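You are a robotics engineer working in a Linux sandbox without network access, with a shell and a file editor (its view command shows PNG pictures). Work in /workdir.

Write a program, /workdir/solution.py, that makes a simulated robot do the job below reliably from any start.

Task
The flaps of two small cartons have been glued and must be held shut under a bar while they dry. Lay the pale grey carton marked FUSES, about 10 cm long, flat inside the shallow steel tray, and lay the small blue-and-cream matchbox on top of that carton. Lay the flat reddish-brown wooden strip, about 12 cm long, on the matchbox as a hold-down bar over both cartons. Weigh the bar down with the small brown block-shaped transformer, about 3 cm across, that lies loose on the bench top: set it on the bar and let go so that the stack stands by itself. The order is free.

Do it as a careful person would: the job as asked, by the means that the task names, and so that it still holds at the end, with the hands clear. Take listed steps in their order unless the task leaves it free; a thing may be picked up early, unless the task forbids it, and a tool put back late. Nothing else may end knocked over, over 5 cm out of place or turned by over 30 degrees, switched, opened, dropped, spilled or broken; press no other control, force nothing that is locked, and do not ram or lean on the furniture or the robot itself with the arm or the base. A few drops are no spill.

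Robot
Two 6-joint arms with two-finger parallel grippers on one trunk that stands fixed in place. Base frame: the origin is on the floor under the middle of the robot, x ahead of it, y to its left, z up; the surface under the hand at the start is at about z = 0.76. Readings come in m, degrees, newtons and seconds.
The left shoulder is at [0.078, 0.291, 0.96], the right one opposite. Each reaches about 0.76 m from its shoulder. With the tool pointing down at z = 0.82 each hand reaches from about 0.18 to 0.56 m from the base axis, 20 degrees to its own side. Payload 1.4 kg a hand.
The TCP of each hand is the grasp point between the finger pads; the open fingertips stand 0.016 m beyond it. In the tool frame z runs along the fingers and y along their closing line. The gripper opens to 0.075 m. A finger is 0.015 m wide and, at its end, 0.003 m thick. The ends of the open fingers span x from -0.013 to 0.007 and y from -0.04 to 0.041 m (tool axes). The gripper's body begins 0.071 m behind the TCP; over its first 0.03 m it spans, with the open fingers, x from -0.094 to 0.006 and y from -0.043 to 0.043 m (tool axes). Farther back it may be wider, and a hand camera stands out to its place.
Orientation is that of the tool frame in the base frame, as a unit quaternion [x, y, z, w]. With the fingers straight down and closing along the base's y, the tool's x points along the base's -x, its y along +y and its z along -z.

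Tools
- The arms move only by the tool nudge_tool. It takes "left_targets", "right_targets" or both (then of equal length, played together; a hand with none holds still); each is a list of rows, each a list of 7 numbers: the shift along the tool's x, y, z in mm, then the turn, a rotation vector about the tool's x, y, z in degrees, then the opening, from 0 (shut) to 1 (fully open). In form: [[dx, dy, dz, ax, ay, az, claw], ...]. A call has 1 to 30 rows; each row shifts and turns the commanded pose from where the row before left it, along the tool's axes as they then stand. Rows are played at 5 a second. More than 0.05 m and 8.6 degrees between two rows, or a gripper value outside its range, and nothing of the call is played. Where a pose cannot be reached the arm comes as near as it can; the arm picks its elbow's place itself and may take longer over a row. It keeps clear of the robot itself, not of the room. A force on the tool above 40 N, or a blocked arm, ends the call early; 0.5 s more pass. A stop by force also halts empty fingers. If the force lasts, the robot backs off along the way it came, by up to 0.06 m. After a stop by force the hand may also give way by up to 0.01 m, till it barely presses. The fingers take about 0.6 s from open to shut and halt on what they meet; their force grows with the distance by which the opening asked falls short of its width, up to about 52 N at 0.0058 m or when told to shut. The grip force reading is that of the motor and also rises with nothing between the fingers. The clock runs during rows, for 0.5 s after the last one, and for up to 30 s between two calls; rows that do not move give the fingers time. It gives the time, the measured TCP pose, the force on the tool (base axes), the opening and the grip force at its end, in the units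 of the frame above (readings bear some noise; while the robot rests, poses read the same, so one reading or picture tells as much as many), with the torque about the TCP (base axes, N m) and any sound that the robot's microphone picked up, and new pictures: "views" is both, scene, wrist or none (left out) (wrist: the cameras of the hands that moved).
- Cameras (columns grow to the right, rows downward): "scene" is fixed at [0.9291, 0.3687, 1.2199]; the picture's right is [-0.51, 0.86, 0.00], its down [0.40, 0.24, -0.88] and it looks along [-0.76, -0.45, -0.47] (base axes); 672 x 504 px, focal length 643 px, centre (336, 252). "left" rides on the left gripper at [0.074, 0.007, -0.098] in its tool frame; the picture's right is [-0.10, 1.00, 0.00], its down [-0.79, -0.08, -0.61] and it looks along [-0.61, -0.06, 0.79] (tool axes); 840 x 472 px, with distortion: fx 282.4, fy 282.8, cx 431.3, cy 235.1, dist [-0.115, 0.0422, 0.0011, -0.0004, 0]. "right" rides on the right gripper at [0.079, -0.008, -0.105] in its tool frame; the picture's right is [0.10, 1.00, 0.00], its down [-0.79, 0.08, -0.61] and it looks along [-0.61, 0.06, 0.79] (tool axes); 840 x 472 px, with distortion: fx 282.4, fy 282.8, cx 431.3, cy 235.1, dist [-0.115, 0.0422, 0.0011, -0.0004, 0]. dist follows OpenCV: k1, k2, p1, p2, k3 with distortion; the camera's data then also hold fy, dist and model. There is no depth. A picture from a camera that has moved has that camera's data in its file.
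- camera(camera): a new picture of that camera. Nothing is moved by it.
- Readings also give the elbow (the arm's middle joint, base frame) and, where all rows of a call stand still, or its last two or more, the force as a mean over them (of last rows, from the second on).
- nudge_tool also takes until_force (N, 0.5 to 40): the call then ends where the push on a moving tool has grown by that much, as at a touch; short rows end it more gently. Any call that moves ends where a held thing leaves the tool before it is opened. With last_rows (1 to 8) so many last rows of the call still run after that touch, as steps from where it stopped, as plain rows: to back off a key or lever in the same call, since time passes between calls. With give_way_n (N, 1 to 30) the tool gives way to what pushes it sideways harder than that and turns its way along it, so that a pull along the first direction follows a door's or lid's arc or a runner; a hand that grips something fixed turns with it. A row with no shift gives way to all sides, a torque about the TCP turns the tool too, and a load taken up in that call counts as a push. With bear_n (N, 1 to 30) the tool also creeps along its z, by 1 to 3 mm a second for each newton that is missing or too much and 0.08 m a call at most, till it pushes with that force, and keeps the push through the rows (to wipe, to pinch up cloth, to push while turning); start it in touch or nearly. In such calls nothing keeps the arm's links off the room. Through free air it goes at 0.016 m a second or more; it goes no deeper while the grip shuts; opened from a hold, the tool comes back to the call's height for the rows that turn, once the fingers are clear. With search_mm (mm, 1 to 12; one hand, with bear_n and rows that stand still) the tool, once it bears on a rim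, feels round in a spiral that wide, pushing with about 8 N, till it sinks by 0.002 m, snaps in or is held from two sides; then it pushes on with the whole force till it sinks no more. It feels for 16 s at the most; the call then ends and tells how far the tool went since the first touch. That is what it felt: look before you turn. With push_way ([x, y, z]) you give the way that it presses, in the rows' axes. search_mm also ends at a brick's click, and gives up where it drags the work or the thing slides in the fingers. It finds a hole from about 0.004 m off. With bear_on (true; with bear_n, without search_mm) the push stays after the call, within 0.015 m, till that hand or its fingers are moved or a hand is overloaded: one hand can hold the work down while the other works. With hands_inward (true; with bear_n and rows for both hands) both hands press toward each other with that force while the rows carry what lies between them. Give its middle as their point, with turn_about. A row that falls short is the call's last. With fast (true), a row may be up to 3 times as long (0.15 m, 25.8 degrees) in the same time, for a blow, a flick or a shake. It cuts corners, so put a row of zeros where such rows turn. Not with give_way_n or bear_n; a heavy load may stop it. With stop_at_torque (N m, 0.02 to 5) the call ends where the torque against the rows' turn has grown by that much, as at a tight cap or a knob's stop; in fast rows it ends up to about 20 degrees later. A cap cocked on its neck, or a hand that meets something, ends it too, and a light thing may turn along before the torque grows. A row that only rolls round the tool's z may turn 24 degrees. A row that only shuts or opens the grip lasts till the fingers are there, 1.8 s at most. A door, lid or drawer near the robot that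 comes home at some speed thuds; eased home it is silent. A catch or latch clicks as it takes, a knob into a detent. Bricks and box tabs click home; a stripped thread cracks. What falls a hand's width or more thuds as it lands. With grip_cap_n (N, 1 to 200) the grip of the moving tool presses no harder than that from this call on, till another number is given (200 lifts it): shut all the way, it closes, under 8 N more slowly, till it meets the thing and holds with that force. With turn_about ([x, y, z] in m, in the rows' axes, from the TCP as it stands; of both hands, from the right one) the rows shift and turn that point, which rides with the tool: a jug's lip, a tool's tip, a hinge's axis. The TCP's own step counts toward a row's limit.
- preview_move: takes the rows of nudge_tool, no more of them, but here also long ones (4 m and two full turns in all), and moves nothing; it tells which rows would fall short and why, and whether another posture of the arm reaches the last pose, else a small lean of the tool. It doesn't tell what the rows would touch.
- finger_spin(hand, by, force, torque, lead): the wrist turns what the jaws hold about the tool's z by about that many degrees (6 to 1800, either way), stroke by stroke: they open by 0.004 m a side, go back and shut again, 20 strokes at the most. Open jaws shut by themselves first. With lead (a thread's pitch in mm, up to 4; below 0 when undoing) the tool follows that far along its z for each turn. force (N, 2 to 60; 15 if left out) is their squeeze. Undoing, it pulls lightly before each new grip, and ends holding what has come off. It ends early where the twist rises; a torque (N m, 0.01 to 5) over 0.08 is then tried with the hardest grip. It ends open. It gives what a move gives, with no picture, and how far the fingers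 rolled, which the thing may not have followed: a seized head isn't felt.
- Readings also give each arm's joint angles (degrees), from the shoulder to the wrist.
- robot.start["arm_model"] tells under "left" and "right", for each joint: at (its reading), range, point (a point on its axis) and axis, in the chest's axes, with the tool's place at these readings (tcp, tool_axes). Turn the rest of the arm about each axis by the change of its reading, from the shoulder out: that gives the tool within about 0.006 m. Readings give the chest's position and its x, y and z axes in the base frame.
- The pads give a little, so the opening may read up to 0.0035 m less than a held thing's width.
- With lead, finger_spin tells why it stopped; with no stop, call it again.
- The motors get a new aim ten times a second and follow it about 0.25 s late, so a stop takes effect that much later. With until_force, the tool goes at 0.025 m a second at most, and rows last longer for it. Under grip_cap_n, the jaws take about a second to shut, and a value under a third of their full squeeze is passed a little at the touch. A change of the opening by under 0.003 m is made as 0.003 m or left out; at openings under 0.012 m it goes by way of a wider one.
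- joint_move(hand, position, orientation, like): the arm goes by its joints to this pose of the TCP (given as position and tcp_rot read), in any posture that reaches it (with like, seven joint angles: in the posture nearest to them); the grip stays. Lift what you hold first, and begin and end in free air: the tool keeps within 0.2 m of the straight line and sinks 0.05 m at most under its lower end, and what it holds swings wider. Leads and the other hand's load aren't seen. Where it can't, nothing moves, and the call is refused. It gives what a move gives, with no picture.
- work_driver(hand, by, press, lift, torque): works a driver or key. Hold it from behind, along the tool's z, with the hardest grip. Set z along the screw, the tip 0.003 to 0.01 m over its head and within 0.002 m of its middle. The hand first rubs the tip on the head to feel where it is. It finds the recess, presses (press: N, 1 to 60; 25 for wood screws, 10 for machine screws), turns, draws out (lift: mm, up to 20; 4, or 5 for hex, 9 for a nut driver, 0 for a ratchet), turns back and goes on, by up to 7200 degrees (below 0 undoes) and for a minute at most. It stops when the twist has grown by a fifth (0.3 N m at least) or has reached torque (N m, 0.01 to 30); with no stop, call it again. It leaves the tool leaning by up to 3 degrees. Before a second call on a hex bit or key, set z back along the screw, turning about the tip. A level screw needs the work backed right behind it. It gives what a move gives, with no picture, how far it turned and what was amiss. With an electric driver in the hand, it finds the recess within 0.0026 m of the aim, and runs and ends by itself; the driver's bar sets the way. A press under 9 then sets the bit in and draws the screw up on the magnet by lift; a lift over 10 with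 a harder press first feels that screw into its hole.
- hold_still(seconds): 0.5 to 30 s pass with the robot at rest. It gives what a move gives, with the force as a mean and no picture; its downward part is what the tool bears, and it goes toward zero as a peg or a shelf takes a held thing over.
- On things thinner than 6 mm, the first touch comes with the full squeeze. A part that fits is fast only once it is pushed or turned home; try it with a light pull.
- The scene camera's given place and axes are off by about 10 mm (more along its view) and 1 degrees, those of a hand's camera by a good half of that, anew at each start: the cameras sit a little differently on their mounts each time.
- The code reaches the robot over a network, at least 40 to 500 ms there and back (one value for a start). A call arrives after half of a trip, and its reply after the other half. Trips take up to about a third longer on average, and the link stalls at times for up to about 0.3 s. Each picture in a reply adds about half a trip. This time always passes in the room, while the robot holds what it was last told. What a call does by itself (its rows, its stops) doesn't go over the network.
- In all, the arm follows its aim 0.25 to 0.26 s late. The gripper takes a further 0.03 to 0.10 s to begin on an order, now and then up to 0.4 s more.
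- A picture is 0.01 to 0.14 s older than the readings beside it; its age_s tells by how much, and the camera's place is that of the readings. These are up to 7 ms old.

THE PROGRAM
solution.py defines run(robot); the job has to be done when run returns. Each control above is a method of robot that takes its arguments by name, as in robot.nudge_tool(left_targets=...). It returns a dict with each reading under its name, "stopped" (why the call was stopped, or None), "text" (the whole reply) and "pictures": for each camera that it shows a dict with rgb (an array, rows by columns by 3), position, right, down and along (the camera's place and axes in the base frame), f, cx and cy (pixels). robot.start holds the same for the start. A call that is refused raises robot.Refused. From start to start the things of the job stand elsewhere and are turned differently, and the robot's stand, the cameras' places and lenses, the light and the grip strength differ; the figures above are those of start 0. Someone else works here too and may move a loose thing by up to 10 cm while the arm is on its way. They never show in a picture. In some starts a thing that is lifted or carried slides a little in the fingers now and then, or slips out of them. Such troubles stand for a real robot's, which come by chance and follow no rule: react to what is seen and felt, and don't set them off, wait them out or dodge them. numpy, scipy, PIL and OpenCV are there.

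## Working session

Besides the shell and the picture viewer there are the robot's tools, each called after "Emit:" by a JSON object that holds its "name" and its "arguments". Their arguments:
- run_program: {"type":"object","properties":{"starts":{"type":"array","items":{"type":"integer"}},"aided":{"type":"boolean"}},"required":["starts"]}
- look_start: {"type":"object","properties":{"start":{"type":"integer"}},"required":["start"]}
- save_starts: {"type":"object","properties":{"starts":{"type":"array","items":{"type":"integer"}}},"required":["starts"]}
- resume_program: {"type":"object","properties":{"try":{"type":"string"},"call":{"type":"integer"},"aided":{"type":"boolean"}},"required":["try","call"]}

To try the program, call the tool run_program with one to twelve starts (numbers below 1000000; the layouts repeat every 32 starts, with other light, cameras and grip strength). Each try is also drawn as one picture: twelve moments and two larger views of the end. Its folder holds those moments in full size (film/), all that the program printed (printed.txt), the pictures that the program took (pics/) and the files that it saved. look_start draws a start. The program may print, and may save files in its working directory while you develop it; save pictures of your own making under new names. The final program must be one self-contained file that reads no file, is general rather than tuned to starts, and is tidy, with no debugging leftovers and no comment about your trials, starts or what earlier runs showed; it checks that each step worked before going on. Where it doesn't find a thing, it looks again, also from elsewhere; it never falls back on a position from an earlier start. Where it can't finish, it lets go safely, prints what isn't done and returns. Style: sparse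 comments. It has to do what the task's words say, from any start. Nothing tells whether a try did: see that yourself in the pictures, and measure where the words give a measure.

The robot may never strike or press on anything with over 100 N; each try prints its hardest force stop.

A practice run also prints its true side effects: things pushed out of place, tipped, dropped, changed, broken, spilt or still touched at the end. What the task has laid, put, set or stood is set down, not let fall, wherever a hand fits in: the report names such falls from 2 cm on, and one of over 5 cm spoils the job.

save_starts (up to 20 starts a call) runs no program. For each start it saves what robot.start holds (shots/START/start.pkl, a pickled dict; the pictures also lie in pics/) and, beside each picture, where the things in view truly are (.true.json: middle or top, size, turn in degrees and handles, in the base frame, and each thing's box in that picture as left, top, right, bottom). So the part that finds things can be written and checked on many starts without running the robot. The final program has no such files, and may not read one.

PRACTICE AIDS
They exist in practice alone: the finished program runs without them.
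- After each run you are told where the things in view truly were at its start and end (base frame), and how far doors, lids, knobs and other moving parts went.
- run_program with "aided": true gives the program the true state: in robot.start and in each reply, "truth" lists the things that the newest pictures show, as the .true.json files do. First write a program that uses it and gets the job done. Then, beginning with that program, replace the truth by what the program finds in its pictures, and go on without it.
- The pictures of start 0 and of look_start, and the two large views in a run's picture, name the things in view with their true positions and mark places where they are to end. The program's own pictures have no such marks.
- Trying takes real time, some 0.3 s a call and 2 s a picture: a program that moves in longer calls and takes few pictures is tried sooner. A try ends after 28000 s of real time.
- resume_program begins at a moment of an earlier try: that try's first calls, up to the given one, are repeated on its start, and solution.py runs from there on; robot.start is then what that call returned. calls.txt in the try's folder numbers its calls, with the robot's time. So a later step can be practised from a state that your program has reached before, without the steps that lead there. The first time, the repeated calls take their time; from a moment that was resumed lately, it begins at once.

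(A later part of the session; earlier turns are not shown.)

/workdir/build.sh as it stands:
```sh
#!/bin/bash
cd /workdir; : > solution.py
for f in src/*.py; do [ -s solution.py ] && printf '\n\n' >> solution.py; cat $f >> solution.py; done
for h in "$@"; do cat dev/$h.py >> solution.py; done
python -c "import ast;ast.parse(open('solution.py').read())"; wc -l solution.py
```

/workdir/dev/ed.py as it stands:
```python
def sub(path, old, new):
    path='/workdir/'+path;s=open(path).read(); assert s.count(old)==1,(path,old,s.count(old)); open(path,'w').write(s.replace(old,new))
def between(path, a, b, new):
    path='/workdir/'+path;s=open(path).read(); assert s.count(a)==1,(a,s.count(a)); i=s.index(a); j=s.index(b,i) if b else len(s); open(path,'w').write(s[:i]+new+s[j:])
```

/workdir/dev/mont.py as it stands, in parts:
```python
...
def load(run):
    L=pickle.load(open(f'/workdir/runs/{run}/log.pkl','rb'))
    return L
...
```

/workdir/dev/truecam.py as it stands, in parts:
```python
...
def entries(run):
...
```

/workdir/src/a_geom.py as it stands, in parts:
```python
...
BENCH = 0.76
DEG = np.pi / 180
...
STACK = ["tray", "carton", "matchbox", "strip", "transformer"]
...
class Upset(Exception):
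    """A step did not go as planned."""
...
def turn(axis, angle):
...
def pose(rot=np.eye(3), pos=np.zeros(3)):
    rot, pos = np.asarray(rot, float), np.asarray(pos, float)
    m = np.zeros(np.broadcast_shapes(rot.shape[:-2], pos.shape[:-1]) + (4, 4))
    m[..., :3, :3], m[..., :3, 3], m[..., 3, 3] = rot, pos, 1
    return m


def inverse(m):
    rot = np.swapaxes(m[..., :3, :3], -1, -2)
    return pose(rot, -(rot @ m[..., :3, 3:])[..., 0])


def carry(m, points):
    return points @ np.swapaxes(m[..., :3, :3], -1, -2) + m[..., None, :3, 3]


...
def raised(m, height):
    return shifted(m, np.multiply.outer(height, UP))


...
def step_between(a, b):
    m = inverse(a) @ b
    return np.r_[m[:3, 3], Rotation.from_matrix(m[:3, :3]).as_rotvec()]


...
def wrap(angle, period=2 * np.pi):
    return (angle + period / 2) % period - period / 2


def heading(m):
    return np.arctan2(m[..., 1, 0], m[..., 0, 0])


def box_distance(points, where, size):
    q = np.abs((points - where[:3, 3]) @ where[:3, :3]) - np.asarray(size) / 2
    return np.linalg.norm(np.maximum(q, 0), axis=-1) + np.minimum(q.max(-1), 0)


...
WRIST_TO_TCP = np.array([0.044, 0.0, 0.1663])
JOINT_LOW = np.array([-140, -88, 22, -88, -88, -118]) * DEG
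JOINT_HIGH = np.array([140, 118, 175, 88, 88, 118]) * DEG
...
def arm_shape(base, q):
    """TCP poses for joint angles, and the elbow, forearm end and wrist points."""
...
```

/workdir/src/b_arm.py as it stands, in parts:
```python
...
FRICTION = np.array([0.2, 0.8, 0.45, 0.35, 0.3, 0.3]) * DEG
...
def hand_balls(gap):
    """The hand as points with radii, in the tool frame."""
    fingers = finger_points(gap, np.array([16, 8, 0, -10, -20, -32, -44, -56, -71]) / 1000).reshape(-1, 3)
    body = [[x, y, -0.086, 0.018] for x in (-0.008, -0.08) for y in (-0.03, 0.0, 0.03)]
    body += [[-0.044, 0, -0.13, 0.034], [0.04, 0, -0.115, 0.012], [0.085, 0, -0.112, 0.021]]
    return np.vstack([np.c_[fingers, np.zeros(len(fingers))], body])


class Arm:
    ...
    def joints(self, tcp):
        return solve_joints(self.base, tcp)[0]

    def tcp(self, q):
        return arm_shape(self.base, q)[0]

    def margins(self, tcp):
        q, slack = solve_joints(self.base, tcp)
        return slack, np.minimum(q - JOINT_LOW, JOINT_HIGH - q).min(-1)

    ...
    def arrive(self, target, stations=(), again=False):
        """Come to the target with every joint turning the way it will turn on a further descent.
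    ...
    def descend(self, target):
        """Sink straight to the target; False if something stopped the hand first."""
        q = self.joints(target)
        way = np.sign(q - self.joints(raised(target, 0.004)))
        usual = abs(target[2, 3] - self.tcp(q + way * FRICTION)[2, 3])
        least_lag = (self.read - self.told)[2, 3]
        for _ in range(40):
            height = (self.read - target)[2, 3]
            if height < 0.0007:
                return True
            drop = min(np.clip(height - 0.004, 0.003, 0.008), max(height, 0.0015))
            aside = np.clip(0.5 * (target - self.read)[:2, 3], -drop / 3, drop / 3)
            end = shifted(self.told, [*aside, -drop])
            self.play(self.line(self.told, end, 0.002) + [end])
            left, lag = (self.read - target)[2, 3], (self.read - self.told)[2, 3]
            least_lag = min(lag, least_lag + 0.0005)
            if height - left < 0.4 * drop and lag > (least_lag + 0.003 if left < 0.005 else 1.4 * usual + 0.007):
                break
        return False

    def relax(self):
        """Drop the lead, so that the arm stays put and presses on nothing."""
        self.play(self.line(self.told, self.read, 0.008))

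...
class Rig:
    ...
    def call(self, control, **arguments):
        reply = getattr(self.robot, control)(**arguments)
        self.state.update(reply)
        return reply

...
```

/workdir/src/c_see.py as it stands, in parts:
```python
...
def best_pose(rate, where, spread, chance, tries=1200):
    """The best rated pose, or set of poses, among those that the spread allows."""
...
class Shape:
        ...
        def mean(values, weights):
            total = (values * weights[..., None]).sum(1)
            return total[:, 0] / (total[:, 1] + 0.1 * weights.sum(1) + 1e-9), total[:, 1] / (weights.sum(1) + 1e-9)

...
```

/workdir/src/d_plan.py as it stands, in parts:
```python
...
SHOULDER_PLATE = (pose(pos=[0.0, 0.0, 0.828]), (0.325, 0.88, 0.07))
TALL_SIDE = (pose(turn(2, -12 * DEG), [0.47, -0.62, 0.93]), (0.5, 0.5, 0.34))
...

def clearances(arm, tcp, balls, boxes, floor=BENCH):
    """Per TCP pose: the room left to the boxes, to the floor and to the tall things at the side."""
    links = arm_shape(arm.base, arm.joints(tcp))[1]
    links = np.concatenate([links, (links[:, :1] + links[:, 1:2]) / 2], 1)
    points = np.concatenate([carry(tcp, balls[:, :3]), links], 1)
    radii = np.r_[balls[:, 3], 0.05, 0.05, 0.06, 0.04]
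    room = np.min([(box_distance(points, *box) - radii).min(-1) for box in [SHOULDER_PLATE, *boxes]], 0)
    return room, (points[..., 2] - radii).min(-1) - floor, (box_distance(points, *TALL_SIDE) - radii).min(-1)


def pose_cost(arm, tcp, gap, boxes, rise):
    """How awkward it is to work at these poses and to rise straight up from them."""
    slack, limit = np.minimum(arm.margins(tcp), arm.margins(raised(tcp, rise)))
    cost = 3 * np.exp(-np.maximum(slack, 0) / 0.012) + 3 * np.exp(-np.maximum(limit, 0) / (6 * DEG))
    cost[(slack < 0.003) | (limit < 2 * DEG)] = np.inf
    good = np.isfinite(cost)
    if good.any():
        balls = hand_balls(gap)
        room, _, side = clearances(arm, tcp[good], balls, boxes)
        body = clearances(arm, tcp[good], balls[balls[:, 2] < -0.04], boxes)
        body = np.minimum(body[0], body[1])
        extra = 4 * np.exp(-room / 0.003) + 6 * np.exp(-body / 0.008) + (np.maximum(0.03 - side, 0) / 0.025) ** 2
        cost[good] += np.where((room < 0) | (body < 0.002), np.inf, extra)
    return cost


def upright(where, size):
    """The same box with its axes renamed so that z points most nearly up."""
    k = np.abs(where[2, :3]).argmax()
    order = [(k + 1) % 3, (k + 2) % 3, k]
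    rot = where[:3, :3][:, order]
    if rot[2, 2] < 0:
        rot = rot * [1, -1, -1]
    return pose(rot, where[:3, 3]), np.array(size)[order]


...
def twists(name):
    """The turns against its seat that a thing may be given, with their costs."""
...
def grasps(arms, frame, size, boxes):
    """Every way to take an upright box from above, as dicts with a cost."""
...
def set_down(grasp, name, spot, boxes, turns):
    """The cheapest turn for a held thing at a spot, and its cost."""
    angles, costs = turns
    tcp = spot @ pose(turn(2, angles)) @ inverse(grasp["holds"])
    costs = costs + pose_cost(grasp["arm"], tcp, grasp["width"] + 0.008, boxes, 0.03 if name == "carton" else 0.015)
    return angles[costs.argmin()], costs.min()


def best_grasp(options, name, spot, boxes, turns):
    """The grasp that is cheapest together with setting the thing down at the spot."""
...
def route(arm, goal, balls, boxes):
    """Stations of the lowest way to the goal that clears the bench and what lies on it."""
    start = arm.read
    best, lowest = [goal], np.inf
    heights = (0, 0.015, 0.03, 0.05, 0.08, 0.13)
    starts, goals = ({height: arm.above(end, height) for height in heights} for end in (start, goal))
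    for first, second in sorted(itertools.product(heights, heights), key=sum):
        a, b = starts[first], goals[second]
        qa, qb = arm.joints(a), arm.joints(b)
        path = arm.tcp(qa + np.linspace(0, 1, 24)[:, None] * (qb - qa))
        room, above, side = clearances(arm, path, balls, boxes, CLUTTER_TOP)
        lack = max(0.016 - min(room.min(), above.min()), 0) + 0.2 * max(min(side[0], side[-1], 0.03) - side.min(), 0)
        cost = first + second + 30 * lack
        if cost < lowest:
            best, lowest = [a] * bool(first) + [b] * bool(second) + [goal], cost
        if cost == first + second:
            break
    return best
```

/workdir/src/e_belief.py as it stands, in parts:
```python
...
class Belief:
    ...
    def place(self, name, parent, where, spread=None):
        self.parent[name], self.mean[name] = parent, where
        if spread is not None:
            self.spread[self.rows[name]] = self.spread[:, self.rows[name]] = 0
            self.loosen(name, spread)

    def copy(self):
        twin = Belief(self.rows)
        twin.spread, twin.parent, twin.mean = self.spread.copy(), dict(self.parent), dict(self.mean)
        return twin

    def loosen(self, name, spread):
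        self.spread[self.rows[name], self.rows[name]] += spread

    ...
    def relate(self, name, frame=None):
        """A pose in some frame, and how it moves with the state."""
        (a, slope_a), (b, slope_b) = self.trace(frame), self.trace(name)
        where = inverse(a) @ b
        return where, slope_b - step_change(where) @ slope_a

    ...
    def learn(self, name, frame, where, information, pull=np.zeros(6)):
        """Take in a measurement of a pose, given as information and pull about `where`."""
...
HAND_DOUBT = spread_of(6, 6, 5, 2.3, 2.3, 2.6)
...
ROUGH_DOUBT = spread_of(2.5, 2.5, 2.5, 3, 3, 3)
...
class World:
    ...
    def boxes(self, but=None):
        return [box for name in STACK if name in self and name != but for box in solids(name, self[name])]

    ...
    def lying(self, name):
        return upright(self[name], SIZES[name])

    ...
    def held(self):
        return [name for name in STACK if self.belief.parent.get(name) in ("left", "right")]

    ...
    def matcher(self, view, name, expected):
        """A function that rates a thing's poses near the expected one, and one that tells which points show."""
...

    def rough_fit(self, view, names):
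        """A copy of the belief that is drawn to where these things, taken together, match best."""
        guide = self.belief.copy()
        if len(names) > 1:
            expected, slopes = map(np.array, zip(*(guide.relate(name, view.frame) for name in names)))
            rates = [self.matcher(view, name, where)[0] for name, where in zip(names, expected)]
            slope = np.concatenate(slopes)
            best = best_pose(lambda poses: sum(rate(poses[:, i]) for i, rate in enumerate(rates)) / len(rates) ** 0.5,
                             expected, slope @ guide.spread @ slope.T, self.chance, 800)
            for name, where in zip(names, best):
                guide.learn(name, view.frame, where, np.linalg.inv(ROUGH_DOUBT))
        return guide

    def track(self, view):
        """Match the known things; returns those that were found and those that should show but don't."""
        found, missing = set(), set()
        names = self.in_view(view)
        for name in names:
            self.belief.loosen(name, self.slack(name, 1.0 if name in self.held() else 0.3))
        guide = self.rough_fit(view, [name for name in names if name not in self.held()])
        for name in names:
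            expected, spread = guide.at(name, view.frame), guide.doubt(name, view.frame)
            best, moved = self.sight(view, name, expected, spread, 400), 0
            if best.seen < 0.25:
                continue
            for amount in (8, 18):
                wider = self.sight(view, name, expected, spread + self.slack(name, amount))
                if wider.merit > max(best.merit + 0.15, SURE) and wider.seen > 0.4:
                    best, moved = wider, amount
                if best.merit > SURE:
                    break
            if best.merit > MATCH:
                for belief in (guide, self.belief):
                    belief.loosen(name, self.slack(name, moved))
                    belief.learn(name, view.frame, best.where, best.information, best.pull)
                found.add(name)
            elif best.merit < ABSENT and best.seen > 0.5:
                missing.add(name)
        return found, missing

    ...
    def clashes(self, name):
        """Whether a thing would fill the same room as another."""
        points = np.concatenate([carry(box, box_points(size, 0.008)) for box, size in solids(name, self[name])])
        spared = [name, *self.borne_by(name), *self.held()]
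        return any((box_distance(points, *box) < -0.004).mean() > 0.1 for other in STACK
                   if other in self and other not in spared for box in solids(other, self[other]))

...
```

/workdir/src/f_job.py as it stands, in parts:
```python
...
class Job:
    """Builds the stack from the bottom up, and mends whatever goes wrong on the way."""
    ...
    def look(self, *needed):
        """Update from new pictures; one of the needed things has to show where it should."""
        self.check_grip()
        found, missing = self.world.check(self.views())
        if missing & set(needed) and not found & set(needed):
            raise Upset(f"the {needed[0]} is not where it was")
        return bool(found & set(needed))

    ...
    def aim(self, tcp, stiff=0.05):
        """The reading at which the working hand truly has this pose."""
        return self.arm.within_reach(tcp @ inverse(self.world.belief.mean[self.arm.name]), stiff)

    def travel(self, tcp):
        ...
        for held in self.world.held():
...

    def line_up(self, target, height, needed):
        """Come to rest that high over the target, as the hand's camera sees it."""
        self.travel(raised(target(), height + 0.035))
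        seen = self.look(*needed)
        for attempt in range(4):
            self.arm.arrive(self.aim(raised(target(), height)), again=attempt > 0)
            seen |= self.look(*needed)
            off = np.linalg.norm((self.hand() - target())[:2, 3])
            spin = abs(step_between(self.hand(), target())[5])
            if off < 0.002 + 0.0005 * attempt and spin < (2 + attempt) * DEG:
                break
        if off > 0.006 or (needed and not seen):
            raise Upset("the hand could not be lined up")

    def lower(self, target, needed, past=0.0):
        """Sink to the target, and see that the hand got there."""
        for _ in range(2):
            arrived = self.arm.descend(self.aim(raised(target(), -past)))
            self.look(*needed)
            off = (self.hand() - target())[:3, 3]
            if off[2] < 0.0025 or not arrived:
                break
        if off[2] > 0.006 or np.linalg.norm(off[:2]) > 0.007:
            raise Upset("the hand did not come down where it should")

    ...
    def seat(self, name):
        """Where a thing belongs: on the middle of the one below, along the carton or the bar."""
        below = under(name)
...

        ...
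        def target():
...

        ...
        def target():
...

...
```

```bash
cd /workdir/dev; cat > /tmp/e1.py <<'EOF'
from ed import *
sub('src/a_geom.py','[-140, -88, 22, -88, -88, -118]','[-140, -88, 29, -88, -88, -118]')
sub('src/b_arm.py','''        q = self.joints(target)
        way = np.sign(q - self.joints(raised(target, 0.004)))
        usual = abs(target[2, 3] - self.tcp(q + way * FRICTION)[2, 3])
''','''        usual = np.abs(target[2, 3] - self.tcp(self.joints(target) + np.diag(FRICTION))[:, 2, 3]).sum()
''')
sub('src/b_arm.py','''            if height - left < 0.4 * drop and lag > (least_lag + 0.003 if left < 0.005 else 1.4 * usual + 0.007):
                break
''','''            pressing = left < 0.003 or lag > (least_lag + 0.003 if left < 0.005 else usual + 0.007)
            if height - left < 0.4 * drop and pressing:
                break
''')
sub('src/b_arm.py','''    def relax(self):''','''    def anchor(self):
        """Tell the arm in absolute terms to be where it is; rows that were cut short leave its aim unknown."""
        read, state = self.read, self.rig.state
        try:
            self.rig.call("joint_move", hand=self.name, position=state[self.name + "_position"],
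                          orientation=state[self.name + "_tcp_rot"], like=state[self.name + "_joint angles"])
        except self.rig.robot.Refused:
            return
        self.told = read

    def relax(self):''')
between('src/d_plan.py','def clearances','def upright','''def clearances(arm, tcp, balls, boxes, floor=BENCH):
    """Per TCP pose: the room left to the boxes, the floor, the robot's trunk and the tall things at the side."""
    links = arm_shape(arm.base, arm.joints(tcp))[1]
    links = np.concatenate([links, (links[:, :1] + links[:, 1:2]) / 2], 1)
    points = np.concatenate([carry(tcp, balls[:, :3]), links], 1)
    radii = np.r_[balls[:, 3], 0.05, 0.05, 0.06, 0.04]
    trunk, side, *rooms = [(box_distance(points, *box) - radii).min(-1) for box in [SHOULDER_PLATE, TALL_SIDE, *boxes]]
    return np.min([trunk, *rooms], 0), (points[..., 2] - radii).min(-1) - floor, trunk, side


def pose_cost(arm, tcp, gap, boxes, rise):
    """How awkward it is to work at these poses and to rise straight up from them."""
    slack, limit = np.minimum(arm.margins(tcp), arm.margins(raised(tcp, rise)))
    cost = 8 * np.exp(-np.maximum(slack, 0) / 0.015) + 3 * np.exp(-np.maximum(limit, 0) / (6 * DEG))
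    cost[limit < 2 * DEG] = np.inf
    good = np.isfinite(cost)
    if good.any():
        balls = hand_balls(gap)
        room, _, trunk, side = clearances(arm, tcp[good], balls, boxes)
        body = np.minimum(*clearances(arm, tcp[good], balls[balls[:, 2] < -0.04], boxes)[:2])
        extra = (4 * np.exp(-room / 0.003) + 6 * np.exp(-body / 0.008) + 8 * np.exp(-trunk / 0.008)
                 + (np.maximum(0.03 - side, 0) / 0.025) ** 2)
        cost[good] += np.where((room < 0) | (body < 0.002) | (trunk < 0.004), np.inf, extra)
    return cost


''')
sub('src/d_plan.py','room, above, side = clearances','room, above, _, side = clearances')
between('src/e_belief.py','    def rough_fit','    def track','''    def rough_fit(self, view, names):
        """A copy of the belief that is drawn to where these things, taken together, match best."""
        if len(names) < 2:
            return self.belief.copy()
        expected, slopes = map(np.array, zip(*(self.belief.relate(name, view.frame) for name in names)))
        rates = [self.matcher(view, name, where)[0] for name, where in zip(names, expected)]
        slope, hand = np.concatenate(slopes), self.belief.parent[view.frame]

        def rate(poses):
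            return sum(each(poses[:, i]) for i, each in enumerate(rates)) / len(rates) ** 0.5

        best = best_pose(rate, expected, slope @ self.belief.spread @ slope.T, self.chance, 800)
        if hand:
            looser = self.belief.copy()
            looser.loosen(hand, 0.7 * HAND_DOUBT)
            wider = best_pose(rate, expected, slope @ looser.spread @ slope.T, self.chance)
            if rate(wider[None]) > rate(best[None]) + 0.3:
                self.belief, best = looser, wider
        guide = self.belief.copy()
        for name, where in zip(names, best):
            guide.learn(name, view.frame, where, np.linalg.inv(ROUGH_DOUBT))
        return guide

''')
sub('src/e_belief.py','''            for amount in (8, 18):
''','''            for amount in () if name in self.held() and view.frame == "scene camera" else (8, 18):
''')
between('src/f_job.py','    def line_up','    def lower','''    def line_up(self, target, height, needed):
        """Come to rest that high over the target, as the hand's camera sees it."""
        planned = target()
        self.travel(raised(planned, height + 0.035))
        self.arm.anchor()
        seen = self.look(*needed)
        for attempt in range(4):
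            change = step_between(planned, target())
            if np.linalg.norm(change[:3]) > 0.025 or np.linalg.norm(change[3:]) > 15 * DEG:
                raise Upset("things have moved since the step was planned")
            self.arm.arrive(self.aim(raised(target(), height)), again=attempt > 0)
            seen |= self.look(*needed)
            off = np.linalg.norm((self.hand() - target())[:2, 3])
            spin = abs(step_between(self.hand(), target())[5])
            if off < 0.002 + 0.0005 * attempt and spin < (2 + attempt) * DEG:
                break
        if off > 0.006 or (needed and not seen):
            raise Upset("the hand could not be lined up")

''')
EOF
python /tmp/e1.py 2>&1 || (cp /tmp/e1.py ./_e.py; python _e.py; rm _e.py); cd ..; ./build.sh; cat dev/base.py dev/t_job1.py
```

```text
Traceback (most recent call last):
  File "/tmp/e1.py", line 1, in <module>
    from ed import *
ModuleNotFoundError: No module named 'ed'
1494 solution.py
import sys,glob,pickle,time,os
sys.path.insert(0,'/workdir/dev')
for _f in sorted(glob.glob('/workdir/src/*.py')):
    exec(compile(open(_f).read(),_f,'exec'))
from mont import load,img,sheet,label
np.set_printoptions(precision=1,suppress=True,linewidth=170)
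def pic_of(e): return dict(e['pic'],rgb=img(e))
def start_entries(s):
    d=pickle.load(open(f'/workdir/shots/{s}/start.pkl','rb'));o=[]
    for c in('scene','left','right'):
        a='left' if c=='scene' else c
        o.append(dict(cam=c,pic=d['pictures'][c],read=pose(Rotation.from_quat(d[a+'_tcp_rot']).as_matrix(),d[a+'_position']),gap=d[a+'_finger_gap']))
    return o
def draw_edges(im,view,edges,where,col,k=1,rounding=0,only=None):
    shown,rim,pts,px,st,nm,J=edge_lines(view,edges,where,rounding)
    if only=='rim': shown=shown&rim
    for p,s in zip(px[shown],st[shown]):
        cv2.line(im,tuple((((p-s*.7+.5)*k-.5)*16).astype(int)),tuple((((p+s*.7+.5)*k-.5)*16).astype(int)),col,1,16,4)
from truecam import *
class Fake:
    Refused=type('Refused',(Exception,),{})
    def __init__(s,k): s.start=pickle.load(open(f'/workdir/shots/{k}/start.pkl','rb'))
ims=[]
old=World.sight
def sight(s,v,n,*a):
    r=old(s,v,n,*a)
    if r.merit>1.1 and r.seen>.35 and n in sys.argv[2]: print(v.frame[0],n,(s[v.frame]@r.where)[:3,3]*1e3,'%.2f'%r.merit,'%.1f'%r.seen,np.array(r.parts)*10)
    return r
World.sight=sight
for k in map(int,sys.argv[1].split(',')):
    f=Fake(k);j=Job(f);W=j.world;T=entries(f'shot{k}')[0]['T'];print(k,{n:T[n][0][:2,3]*1e3 for n in T})
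    W.follow('left',j.arm.read)
    vs=[W.take_in(c,f.start['pictures'][c],'left',j.arm.gap) for c in('left','scene')]
    W.take_stock(vs,False)
    for v,c in zip(vs,('left','scene')):
        im=f.start['pictures'][c]['rgb'].copy();im[v.free==0]//=2
        for n in STACK:
            if n in W: draw_edges(im,v,SH[n].fine,W.belief.at(n,v.frame),(0,255,0))
        ims.append(im)
sheet(ims,2,'../out/a.png')
```

```bash
cd /workdir/dev; export OMP_NUM_THREADS=1 OPENBLAS_NUM_THREADS=1; cat > t_plan.py <<'EOF'
from truecam import *
class Fake:
    Refused=type('Refused',(Exception,),{})
    def __init__(s,k): s.start=pickle.load(open(f'/workdir/shots/{k}/start.pkl','rb'))
def one(a):
    k,seed=a;rs=np.random.default_rng(seed*100+k)
    j=Job(Fake(k));W=j.world;T=entries(f'shot{k}')[0]['T'];W.bare[:]=0
    for n in STACK: W.belief.place(n,None,T[n][0],np.zeros((6,6)))
    mv=''
    if seed:
        for _ in range(50):
            n=STACK[rs.integers(5)];an=rs.uniform(0,6.28);d=rs.uniform(.04,.1)
            W.belief.mean[n]=pose(turn(2,heading(T[n][0])+rs.normal(0,.4)),T[n][0][:3,3]+[d*np.cos(an),d*np.sin(an),0])
            if not W.clashes(n) and W[n][0,3]>.24: mv=f'{n[:4]} {W[n][:2,3]*1e3}';break
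            W.belief.mean[n]=T[n][0]
    o=f'{k:2d}';worst=0
    for name in STACK[1:]:
        bx=W.boxes(name);g=best_grasp(grasps(j.rig.arms,*W.lying(name),bx),name,j.seat(name),bx,twists(name))
        if g is None: o+=f' | {name[:4]} NONE';W.belief.mean[name]=j.seat(name);worst=99;continue
        an,c=set_down(g,name,j.seat(name),bx,twists(name));t=W.lying(name)[0]@inverse(g['holds'])
        o+=f" | {name[:4]} {g['arm'].name[0]} l{np.arcsin(t[2,0])/DEG:3.0f} w{g['width']*1e3:.0f} tw{wrap(an,np.pi)/DEG:3.0f} c{g['cost']:.1f}+{c:.1f}";worst=max(worst,c+g['cost'])
        W.belief.mean[name]=j.seat(name)@pose(turn(2,an))
    return worst,o+' '+mv
with mp.Pool(2) as P:
    for w,o in P.map(one,[(k,0) for k in range(20)]): print(o)
    R=P.map(one,[(k,s) for k in range(20) for s in range(1,9)])
    print('moved',len(R),sum(w>50 for w,o in R),sum(w>14 for w,o in R))
    for w,o in R:
        if w>50: print(o)
EOF
time python t_plan.py
```

```text
 0 | cart r l-20 w60 tw  0 c1.9+1.3 | matc r l 20 w50 tw 15 c1.6+3.7 | stri l l 20 w30 tw  0 c1.0+3.7 | tran l l-25 w26 tw-90 c2.0+1.9 
 1 | cart r l-40 w60 tw  0 c5.3+2.2 | matc l l-40 w36 tw  0 c4.1+2.3 | stri l l-40 w30 tw  0 c4.2+2.4 | tran l l-45 w26 tw  0 c5.3+1.2 
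 2 | cart l l -5 w60 tw  0 c1.2+0.9 | matc l l -5 w50 tw  0 c1.0+1.6 | stri l l-15 w30 tw  0 c1.2+1.4 | tran l l-30 w26 tw  0 c2.9+0.9 
 3 | cart r l 15 w60 tw  0 c1.1+1.5 | matc r l-10 w36 tw  0 c0.9+1.9 | stri l l-20 w30 tw  0 c1.5+1.6 | tran l l-25 w26 tw  0 c1.9+1.0 
 4 | cart r l-25 w60 tw  0 c2.4+1.2 | matc r l-30 w36 tw  0 c2.9+1.6 | stri r l-25 w30 tw  0 c1.9+1.8 | tran l l-35 w26 tw-15 c3.1+2.0 
 5 | cart r l  5 w60 tw  0 c1.2+1.1 | matc r l  0 w36 tw  0 c0.7+1.5 | stri r l-25 w30 tw  0 c2.5+1.4 | tran l l-25 w26 tw-90 c2.3+1.9 
 6 | cart l l-10 w60 tw  0 c2.9+2.0 | matc l l-15 w36 tw  0 c1.2+1.8 | stri l l-20 w30 tw  0 c1.7+1.5 | tran l l-30 w26 tw  0 c2.9+0.9 
 7 | cart r l  5 w60 tw  0 c0.9+1.3 | matc r l -5 w36 tw  0 c0.8+2.0 | stri l l-25 w30 tw  0 c1.9+1.6 | tran l l-30 w26 tw  0 c2.9+1.0 
 8 | cart r l-40 w60 tw  0 c4.3+2.1 | matc r l-40 w36 tw  0 c3.9+2.7 | stri r l-40 w30 tw  0 c4.6+2.8 | tran l l-40 w26 tw-75 c4.1+2.5 
 9 | cart r l 15 w60 tw  0 c1.1+2.0 | matc r l 20 w36 tw  0 c1.0+2.5 | stri r l-30 w30 tw  0 c2.4+3.2 | tran l l-35 w26 tw 30 c3.0+2.8 
10 | cart r l-35 w60 tw  0 c3.7+1.8 | matc r l-35 w36 tw  0 c3.1+2.5 | stri r l-40 w30 tw  0 c4.0+1.8 | tran l l-40 w26 tw  0 c4.5+1.9 
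11 | cart r l-30 w60 tw  0 c4.6+1.9 | matc l l-30 w50 tw  0 c2.7+1.8 | stri l l 30 w30 tw 30 c1.7+6.5 | tran l l-35 w26 tw-90 c3.4+2.2 
12 | cart r l-10 w60 tw  0 c1.8+1.1 | matc r l  5 w50 tw  0 c0.9+1.7 | stri r l-20 w30 tw  0 c1.8+1.4 | tran l l-35 w26 tw-90 c3.1+2.0 
13 | cart l l-45 w60 tw  0 c5.1+3.2 | matc r l 30 w50 tw 45 c2.2+7.3 | stri r l-35 w30 tw 30 c3.0+4.9 | tran r l-40 w36 tw-90 c6.0+1.3 
14 | cart r l 25 w60 tw  0 c1.6+3.4 | matc l l-30 w50 tw  0 c4.3+2.0 | stri l l 25 w30 tw  0 c1.2+3.7 | tran l l-30 w26 tw 60 c2.4+2.4 
15 | cart l l-25 w60 tw  0 c2.5+0.9 | matc l l-20 w36 tw  0 c1.6+1.7 | stri l l-20 w30 tw  0 c1.5+1.7 | tran l l-25 w26 tw  0 c2.0+1.0 
16 | cart l l-40 w60 tw  0 c4.3+1.5 | matc r l-20 w36 tw  0 c1.7+2.0 | stri r l-25 w30 tw  0 c1.9+1.6 | tran l l-40 w26 tw  0 c3.8+1.8 
17 | cart l l 10 w60 tw  0 c1.6+1.5 | matc r l  5 w50 tw  0 c0.8+1.6 | stri l l  5 w30 tw  0 c0.5+2.2 | tran l l 15 w36 tw-75 c1.7+1.7 
18 | cart r l-10 w60 tw  0 c5.4+1.1 | matc r l-10 w36 tw  0 c0.9+1.7 | stri r l-30 w30 tw  0 c2.6+1.4 | tran l l-40 w26 tw-90 c4.5+2.7 
19 | cart r l-40 w60 tw  0 c4.2+1.3 | matc r l-40 w36 tw  0 c3.9+1.9 | stri r l-45 w30 tw  0 c6.7+1.5 | tran l l-45 w26 tw-90 c6.4+2.0 
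moved 160 11 14
 1 | cart NONE | matc r l-45 w36 tw-90 c5.4+3.9 | stri r l-45 w30 tw 75 c5.2+6.7 | tran r l-50 w36 tw-90 c11.1+1.3 tray [655.8 -78.2]
 2 | cart l l -5 w60 tw  0 c1.2+1.0 | matc NONE | stri l l-15 w30 tw  0 c1.2+1.5 | tran l l-30 w26 tw  0 c2.9+0.9 tray [397.9   1.8]
 4 | cart r l-25 w60 tw  0 c2.4+1.2 | matc r l-30 w36 tw  0 c2.9+1.6 | stri NONE | tran l l-35 w26 tw-15 c3.1+2.0 stri [449.6  18.5]
 4 | cart r l-25 w60 tw  0 c2.4+1.2 | matc r l-30 w36 tw  0 c2.9+1.6 | stri NONE | tran l l-35 w26 tw-15 c3.1+2.0 stri [453.6  -3.9]
 6 | cart l l-10 w60 tw  0 c2.9+2.0 | matc l l-15 w36 tw  0 c1.2+1.8 | stri NONE | tran l l-30 w26 tw  0 c2.9+0.9 stri [481.1 126.7]
 7 | cart r l-30 w60 tw  0 c2.9+1.7 | matc l l-10 w36 tw  0 c0.9+1.7 | stri NONE | tran l l-30 w26 tw  0 c2.9+0.9 tray [460.2  60.8]
 8 | cart r l-40 w60 tw  0 c4.3+2.1 | matc r l-40 w36 tw  0 c3.9+2.7 | stri r l-40 w30 tw  0 c4.6+2.8 | tran NONE tran [607.1  86.3]
10 | cart l l-30 w60 tw  0 c3.2+1.0 | matc l l-25 w36 tw  0 c2.0+2.1 | stri NONE | tran l l-40 w26 tw  0 c8.1+0.9 tray [543.4  31.6]
11 | cart r l-30 w60 tw  0 c4.6+1.9 | matc l l-30 w50 tw  0 c2.7+1.8 | stri l l 30 w30 tw 30 c1.7+6.5 | tran NONE tran [614.4  43.4]
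15 | cart l l-35 w60 tw  0 c3.5+1.4 | matc l l-35 w36 tw  0 c3.2+2.0 | stri l l-35 w30 tw  0 c3.0+2.0 | tran NONE tray [588.1  97. ]
19 | cart NONE | matc l l-30 w36 tw  0 c2.8+1.7 | stri NONE | tran l l-45 w26 tw  0 c6.4+0.9 tray [559.1  57.5]
real	0m22.025s
user	0m42.229s
sys	0m0.549s
```

```bash
cd /workdir; ./build.sh hook
```

```text
1559 solution.py
```

Emit:
{"name": "run_program", "arguments": {"starts": [5,6,8,9,11,13,14,19], "aided": true}}

```text
start 5: the program ran to its end; ended at 295 s after 236 calls; force stops 0; side effects: parts tray was pushed out of place; picture: runs/014_start5/film.png
truly, at the start (base frame, m): fuse box middle [0.258, -0.132, 0.775], turned 79.0 degrees; parts tray middle [0.398, -0.074, 0.77], turned 52.0 degrees; matchbox middle [0.278, -0.015, 0.767], turned 40.0 degrees; wooden offcut middle [0.46, 0.076, 0.766], turned -166.0 degrees; small transformer middle [0.559, 0.064, 0.769], turned 45.0 degrees; AA battery middle [0.486, -0.221, 0.767], turned 130.0 degrees; AA battery middle [0.507, -0.2, 0.767], turned 138.0 degrees; dusting brush middle [0.535, -0.371, 0.766], turned 115.0 degrees; battery checker middle [0.608, -0.212, 0.775], turned -143.0 degrees; anode lead middle [0.458, -0.557, 0.897]
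truly, at the end (base frame, m): fuse box middle [0.453, -0.022, 0.779], turned 139.0 degrees; parts tray middle [0.445, -0.027, 0.77], turned 49.0 degrees; matchbox middle [0.452, -0.026, 0.801], turned 138.0 degrees; wooden offcut middle [0.46, 0.076, 0.766], turned -166.0 degrees; small transformer middle [0.559, 0.064, 0.769], turned 45.0 degrees
truly, parts that move: black test button slides from 0 (shut) to 1 (open) mm: -0 at the start, -0 to -0 on the way, -0 at the end; sprung battery contact slides from 0 (shut) to 4 (open) mm: -0 at the start, -0 to -0 on the way, -0 at the end; tester switch turns from -10 (shut) to 10 (open) degrees: -10 at the start, -10 to -10 on the way, -10 at the end
Trying again: the hand did not come down where it should
Trying again: the hand did not come down where it should
Trying again: the hand did not come down where it should
Trying again: the hand did not come down where it should
Trying again: the hand did not come down where it should
Trying again: the hand did not come down where it should
Trying again: the hand did not come down where it should
Trying again: the hand did not come down where it should
Trying again: the hand did not come down where it should
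Trying again: the hand did not come down where it should
Trying again: the hand did not come down where it should
Not done: too many attempts failed. Not stacked: matchbox, strip, transformer.

start 6: the program ran to its end; ended at 391 s after 283 calls; force stops 0; side effects: parts tray was pushed out of place; picture: runs/014_start6/film.png
truly, at the start (base frame, m): fuse box middle [0.281, -0.069, 0.775], turned 57.0 degrees; parts tray middle [0.489, 0.054, 0.77], turned -48.0 degrees; matchbox middle [0.39, -0.004, 0.767], turned 84.0 degrees; wooden offcut middle [0.486, 0.168, 0.766], turned -42.0 degrees; small transformer middle [0.594, 0.099, 0.769], turned 45.0 degrees; AA battery middle [0.521, -0.186, 0.767], turned 130.0 degrees; AA battery middle [0.542, -0.164, 0.767], turned 138.0 degrees; sprung battery contact middle [0.649, -0.143, 0.785], slid to -0.0 (shut 0.0, open 0.004); black test button middle [0.636, -0.209, 0.78], slid to -0.0 (shut 0.0, open 0.001); battery checker middle [0.643, -0.177, 0.775], turned -143.0 degrees; dusting brush middle [0.57, -0.335, 0.766], turned 115.0 degrees
truly, at the end (base frame, m): fuse box middle [0.555, 0.028, 0.779], turned 35.0 degrees; parts tray middle [0.542, 0.031, 0.77], turned -55.0 degrees; matchbox middle [0.391, -0.001, 0.767], turned 10.0 degrees; wooden offcut middle [0.486, 0.168, 0.766], turned -42.0 degrees; small transformer middle [0.594, 0.099, 0.769], turned 45.0 degrees
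truly, parts that move: sprung battery contact slides from 0 (shut) to 4 (open) mm: -0 at the start, -0 to -0 on the way, -0 at the end; black test button slides from 0 (shut) to 1 (open) mm: -0 at the start, -0 to -0 on the way, -0 at the end
Trying again: the hand did not come down where it should
Trying again: the hand did not come down where it should
Trying again: the hand did not come down where it should
Trying again: the hand did not come down where it should
Trying again: the hand did not come down where it should
Trying again: the hand did not come down where it should
Trying again: the hand did not come down where it should
Trying again: the hand did not come down where it should
Trying again: the hand did not come down where it should
Trying again: the hand did not come down where it should
Trying again: the hand did not come down where it should
Trying again: the hand did not come down where it should
Trying again: the hand did not come down where it should
Trying again: the hand did not come down where it should
Trying again: the hand did not come down where it should
Not done: too many attempts failed. Not stacked: matchbox, strip, transformer.

start 8: the program ran to its end; ended at 388 s after 282 calls; force stops 0; side effects: none; picture: runs/014_start8/film.png
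truly, at the start (base frame, m): fuse box middle [0.424, -0.115, 0.775], turned 73.0 degrees; parts tray middle [0.598, 0.023, 0.77], turned 38.0 degrees; matchbox middle [0.303, -0.025, 0.767], turned -160.0 degrees; wooden offcut middle [0.441, 0.011, 0.766], turned -45.0 degrees; small transformer middle [0.629, 0.134, 0.769], turned 45.0 degrees; opened television middle [0.493, -0.576, 0.926], turned 78.0 degrees; anode lead middle [0.528, -0.486, 0.897]; yoke harness middle [0.517, -0.541, 0.867]; AA battery middle [0.577, -0.129, 0.767], turned 138.0 degrees; AA battery middle [0.556, -0.15, 0.767], turned 130.0 degrees; TV main board middle [0.572, -0.493, 0.807], turned 78.0 degrees; neck board harness middle [0.595, -0.585, 0.874]
truly, at the end (base frame, m): fuse box middle [0.596, 0.028, 0.779], turned 129.0 degrees; parts tray middle [0.597, 0.025, 0.77], turned 38.0 degrees; matchbox middle [0.595, 0.032, 0.801], turned 126.0 degrees; wooden offcut middle [0.595, 0.035, 0.814], turned 30.0 degrees; small transformer middle [0.599, 0.038, 0.829], turned 117.0 degrees
truly, parts that move: sprung battery contact slides from 0 (shut) to 4 (open) mm: -0 at the start, -0 to -0 on the way, -0 at the end; black test button slides from 0 (shut) to 1 (open) mm: -0 at the start, -0 to -0 on the way, -0 at the end; tester switch turns from -10 (shut) to 10 (open) degrees: -10 at the start, -10 to -10 on the way, -10 at the end
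Trying again: things have moved since the step was planned
Trying again: things have moved since the step was planned
Trying again: the hand did not come down where it should
Trying again: the hand did not come down where it should
Done: the carton, matchbox, strip and transformer stand stacked in the tray.

start 9: the program ran to its end; ended at 113 s after 56 calls; force stops 0; side effects: none; picture: runs/014_start9/film.png
truly, at the start (base frame, m): fuse box middle [0.339, -0.152, 0.775], turned 104.0 degrees; parts tray middle [0.523, -0.074, 0.77], turned -79.0 degrees; matchbox middle [0.24, -0.11, 0.767], turned -147.0 degrees; wooden offcut middle [0.397, 0.001, 0.766], turned -142.0 degrees; small transformer middle [0.559, 0.064, 0.769], turned 45.0 degrees; AA battery middle [0.486, -0.221, 0.767], turned 130.0 degrees; AA battery middle [0.507, -0.2, 0.767], turned 138.0 degrees; dusting brush middle [0.535, -0.371, 0.766], turned 115.0 degrees; black test button middle [0.601, -0.244, 0.78], slid to -0.0 (shut 0.0, open 0.001); sprung battery contact middle [0.614, -0.178, 0.785], slid to -0.0 (shut 0.0, open 0.004); battery checker middle [0.608, -0.212, 0.775], turned -143.0 degrees; anode lead middle [0.458, -0.557, 0.897]; opened television middle [0.423, -0.647, 0.926], turned 78.0 degrees; yoke harness middle [0.446, -0.612, 0.867]; solder reel middle [0.679, -0.367, 0.773], turned 5.0 degrees
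truly, at the end (base frame, m): fuse box middle [0.523, -0.073, 0.779], turned 11.0 degrees; parts tray middle [0.522, -0.075, 0.77], turned -79.0 degrees; matchbox middle [0.163, -0.167, 0.767], turned -146.0 degrees; wooden offcut middle [0.397, 0.001, 0.766], turned -142.0 degrees; small transformer middle [0.559, 0.064, 0.769], turned 45.0 degrees
truly, parts that move: black test button slides from 0 (shut) to 1 (open) mm: -0 at the start, -0 to -0 on the way, -0 at the end; sprung battery contact slides from 0 (shut) to 4 (open) mm: -0 at the start, -0 to -0 on the way, -0 at the end; tester switch turns from -10 (shut) to 10 (open) degrees: -10 at the start, -10 to -10 on the way, -10 at the end
Trying again: things have moved since the step was planned
Not done: the matchbox is out of reach. Not stacked: matchbox, strip, transformer.

start 11: the program ran to its end; ended at 312 s after 183 calls; force stops 0; side effects: none; picture: runs/014_start11/film.png
truly, at the start (base frame, m): fuse box middle [0.371, -0.248, 0.775], turned 122.0 degrees; parts tray middle [0.544, 0.006, 0.77], turned -120.0 degrees; matchbox middle [0.395, -0.042, 0.767], turned 86.0 degrees; wooden offcut middle [0.494, 0.181, 0.766], turned -91.0 degrees; small transformer middle [0.594, 0.099, 0.769], turned 45.0 degrees; AA battery middle [0.521, -0.186, 0.767], turned 130.0 degrees; AA battery middle [0.542, -0.164, 0.767], turned 138.0 degrees; dusting brush middle [0.57, -0.335, 0.766], turned 115.0 degrees; black test button middle [0.636, -0.209, 0.78], slid to -0.0 (shut 0.0, open 0.001); sprung battery contact middle [0.649, -0.143, 0.785], slid to -0.0 (shut 0.0, open 0.004); battery checker middle [0.643, -0.177, 0.775], turned -143.0 degrees; anode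 lead middle [0.493, -0.522, 0.897]
truly, at the end (base frame, m): fuse box middle [0.548, 0.007, 0.779], turned 150.0 degrees; parts tray middle [0.545, 0.005, 0.77], turned -120.0 degrees; matchbox middle [0.546, 0.009, 0.801], turned 149.0 degrees; wooden offcut middle [0.547, 0.011, 0.814], turned 31.0 degrees; small transformer middle [0.545, 0.011, 0.829], turned 47.0 degrees
truly, parts that move: black test button slides from 0 (shut) to 1 (open) mm: -0 at the start, -0 to -0 on the way, -0 at the end; sprung battery contact slides from 0 (shut) to 4 (open) mm: -0 at the start, -0 to -0 on the way, -0 at the end; tester switch turns from -10 (shut) to 10 (open) degrees: -10 at the start, -10 to -10 on the way, -10 at the end
Done: the carton, matchbox, strip and transformer stand stacked in the tray.

start 13: the program ran to its end; ended at 296 s after 181 calls; force stops 0; side effects: none; picture: runs/014_start13/film.png
truly, at the start (base frame, m): fuse box middle [0.34, -0.189, 0.775], turned 21.0 degrees; parts tray middle [0.585, -0.092, 0.77], turned -48.0 degrees; matchbox middle [0.226, -0.129, 0.767], turned -10.0 degrees; wooden offcut middle [0.375, -0.027, 0.766], turned -125.0 degrees; small transformer middle [0.594, 0.028, 0.769], turned 45.0 degrees; AA battery middle [0.521, -0.256, 0.767], turned 130.0 degrees; AA battery middle [0.542, -0.235, 0.767], turned 138.0 degrees; dusting brush middle [0.57, -0.406, 0.766], turned 115.0 degrees; black test button middle [0.636, -0.279, 0.78], slid to -0.0 (shut 0.0, open 0.001); sprung battery contact middle [0.649, -0.213, 0.785], slid to -0.0 (shut 0.0, open 0.004); battery checker middle [0.643, -0.248, 0.775], turned -143.0 degrees; anode lead middle [0.493, -0.592, 0.897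]; opened television middle [0.458, -0.682, 0.926], turned 78.0 degrees
truly, at the end (base frame, m): fuse box middle [0.579, -0.091, 0.779], turned 42.0 degrees; parts tray middle [0.585, -0.092, 0.77], turned -48.0 degrees; matchbox middle [0.58, -0.091, 0.801], turned -94.0 degrees; wooden offcut middle [0.58, -0.089, 0.814], turned 161.0 degrees; small transformer middle [0.582, -0.087, 0.829], turned -18.0 degrees
truly, parts that move: black test button slides from 0 (shut) to 1 (open) mm: -0 at the start, -0 to -0 on the way, -0 at the end; sprung battery contact slides from 0 (shut) to 4 (open) mm: -0 at the start, -0 to -0 on the way, -0 at the end; tester switch turns from -10 (shut) to 10 (open) degrees: -10 at the start, -10 to -10 on the way, -10 at the end
Done: the carton, matchbox, strip and transformer stand stacked in the tray.

start 14: the program ran to its end; ended at 291 s after 175 calls; force stops 0; side effects: none; picture: runs/014_start14/film.png
truly, at the start (base frame, m): fuse box middle [0.365, -0.18, 0.775], turned -15.0 degrees; parts tray middle [0.533, 0.003, 0.77], turned -90.0 degrees; matchbox middle [0.229, -0.033, 0.767], turned 17.0 degrees; wooden offcut middle [0.356, 0.043, 0.766], turned 40.0 degrees; small transformer middle [0.559, 0.134, 0.769], turned 45.0 degrees; AA battery middle [0.486, -0.15, 0.767], turned 130.0 degrees; AA battery middle [0.507, -0.129, 0.767], turned 138.0 degrees; dusting brush middle [0.535, -0.3, 0.766], turned 115.0 degrees; black test button middle [0.601, -0.173, 0.78], slid to -0.0 (shut 0.0, open 0.001); sprung battery contact middle [0.614, -0.107, 0.785], slid to -0.0 (shut 0.0, open 0.004); battery checker middle [0.608, -0.141, 0.775], turned -143.0 degrees; anode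 lead middle [0.458, -0.486, 0.897]
truly, at the end (base frame, m): fuse box middle [0.531, 0.002, 0.779], turned -180.0 degrees; parts tray middle [0.53, 0.002, 0.77], turned -89.0 degrees; matchbox middle [0.529, 0.003, 0.801], turned -180.0 degrees; wooden offcut middle [0.53, 0.003, 0.814], turned -90.0 degrees; small transformer middle [0.531, 0.006, 0.829], turned 60.0 degrees
truly, parts that move: black test button slides from 0 (shut) to 1 (open) mm: -0 at the start, -0 to -0 on the way, -0 at the end; sprung battery contact slides from 0 (shut) to 4 (open) mm: -0 at the start, -0 to -0 on the way, -0 at the end; tester switch turns from -10 (shut) to 10 (open) degrees: -10 at the start, -10 to -10 on the way, -10 at the end
Done: the carton, matchbox, strip and transformer stand stacked in the tray.

start 19: the program ran to its end; ended at 271 s after 194 calls; force stops 0; side effects: none; picture: runs/014_start19/film.png
truly, at the start (base frame, m): fuse box middle [0.467, -0.193, 0.775], turned -94.0 degrees; parts tray middle [0.583, -0.028, 0.77], turned 60.0 degrees; matchbox middle [0.419, -0.083, 0.767], turned 166.0 degrees; wooden offcut middle [0.535, 0.118, 0.766], turned 10.0 degrees; small transformer middle [0.665, 0.099, 0.769], turned 45.0 degrees; opened television middle [0.529, -0.611, 0.926], turned 78.0 degrees; anode lead middle [0.564, -0.522, 0.897]; yoke harness middle [0.553, -0.577, 0.867]; inner mains lead middle [0.443, -0.677, 0.775]; TV main board middle [0.608, -0.528, 0.807], turned 78.0 degrees; neck board harness middle [0.63, -0.62, 0.874]; red speaker wire middle [0.544, -0.738, 0.781]
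truly, at the end (base frame, m): fuse box middle [0.585, -0.027, 0.779], turned -30.0 degrees; parts tray middle [0.583, -0.028, 0.77], turned 60.0 degrees; matchbox middle [0.586, -0.022, 0.801], turned 149.0 degrees; wooden offcut middle [0.583, -0.027, 0.814], turned 60.0 degrees; small transformer middle [0.578, -0.023, 0.829], turned 60.0 degrees
truly, parts that move: sprung battery contact slides from 0 (shut) to 4 (open) mm: -0 at the start, -0 to -0 on the way, -0 at the end; black test button slides from 0 (shut) to 1 (open) mm: -0 at the start, -0 to -0 on the way, -0 at the end; tester switch turns from -10 (shut) to 10 (open) degrees: -10 at the start, -10 to -10 on the way, -10 at the end
Trying again: things have moved since the step was planned
Trying again: things have moved since the step was planned
Done: the carton, matchbox, strip and transformer stand stacked in the tray.
```

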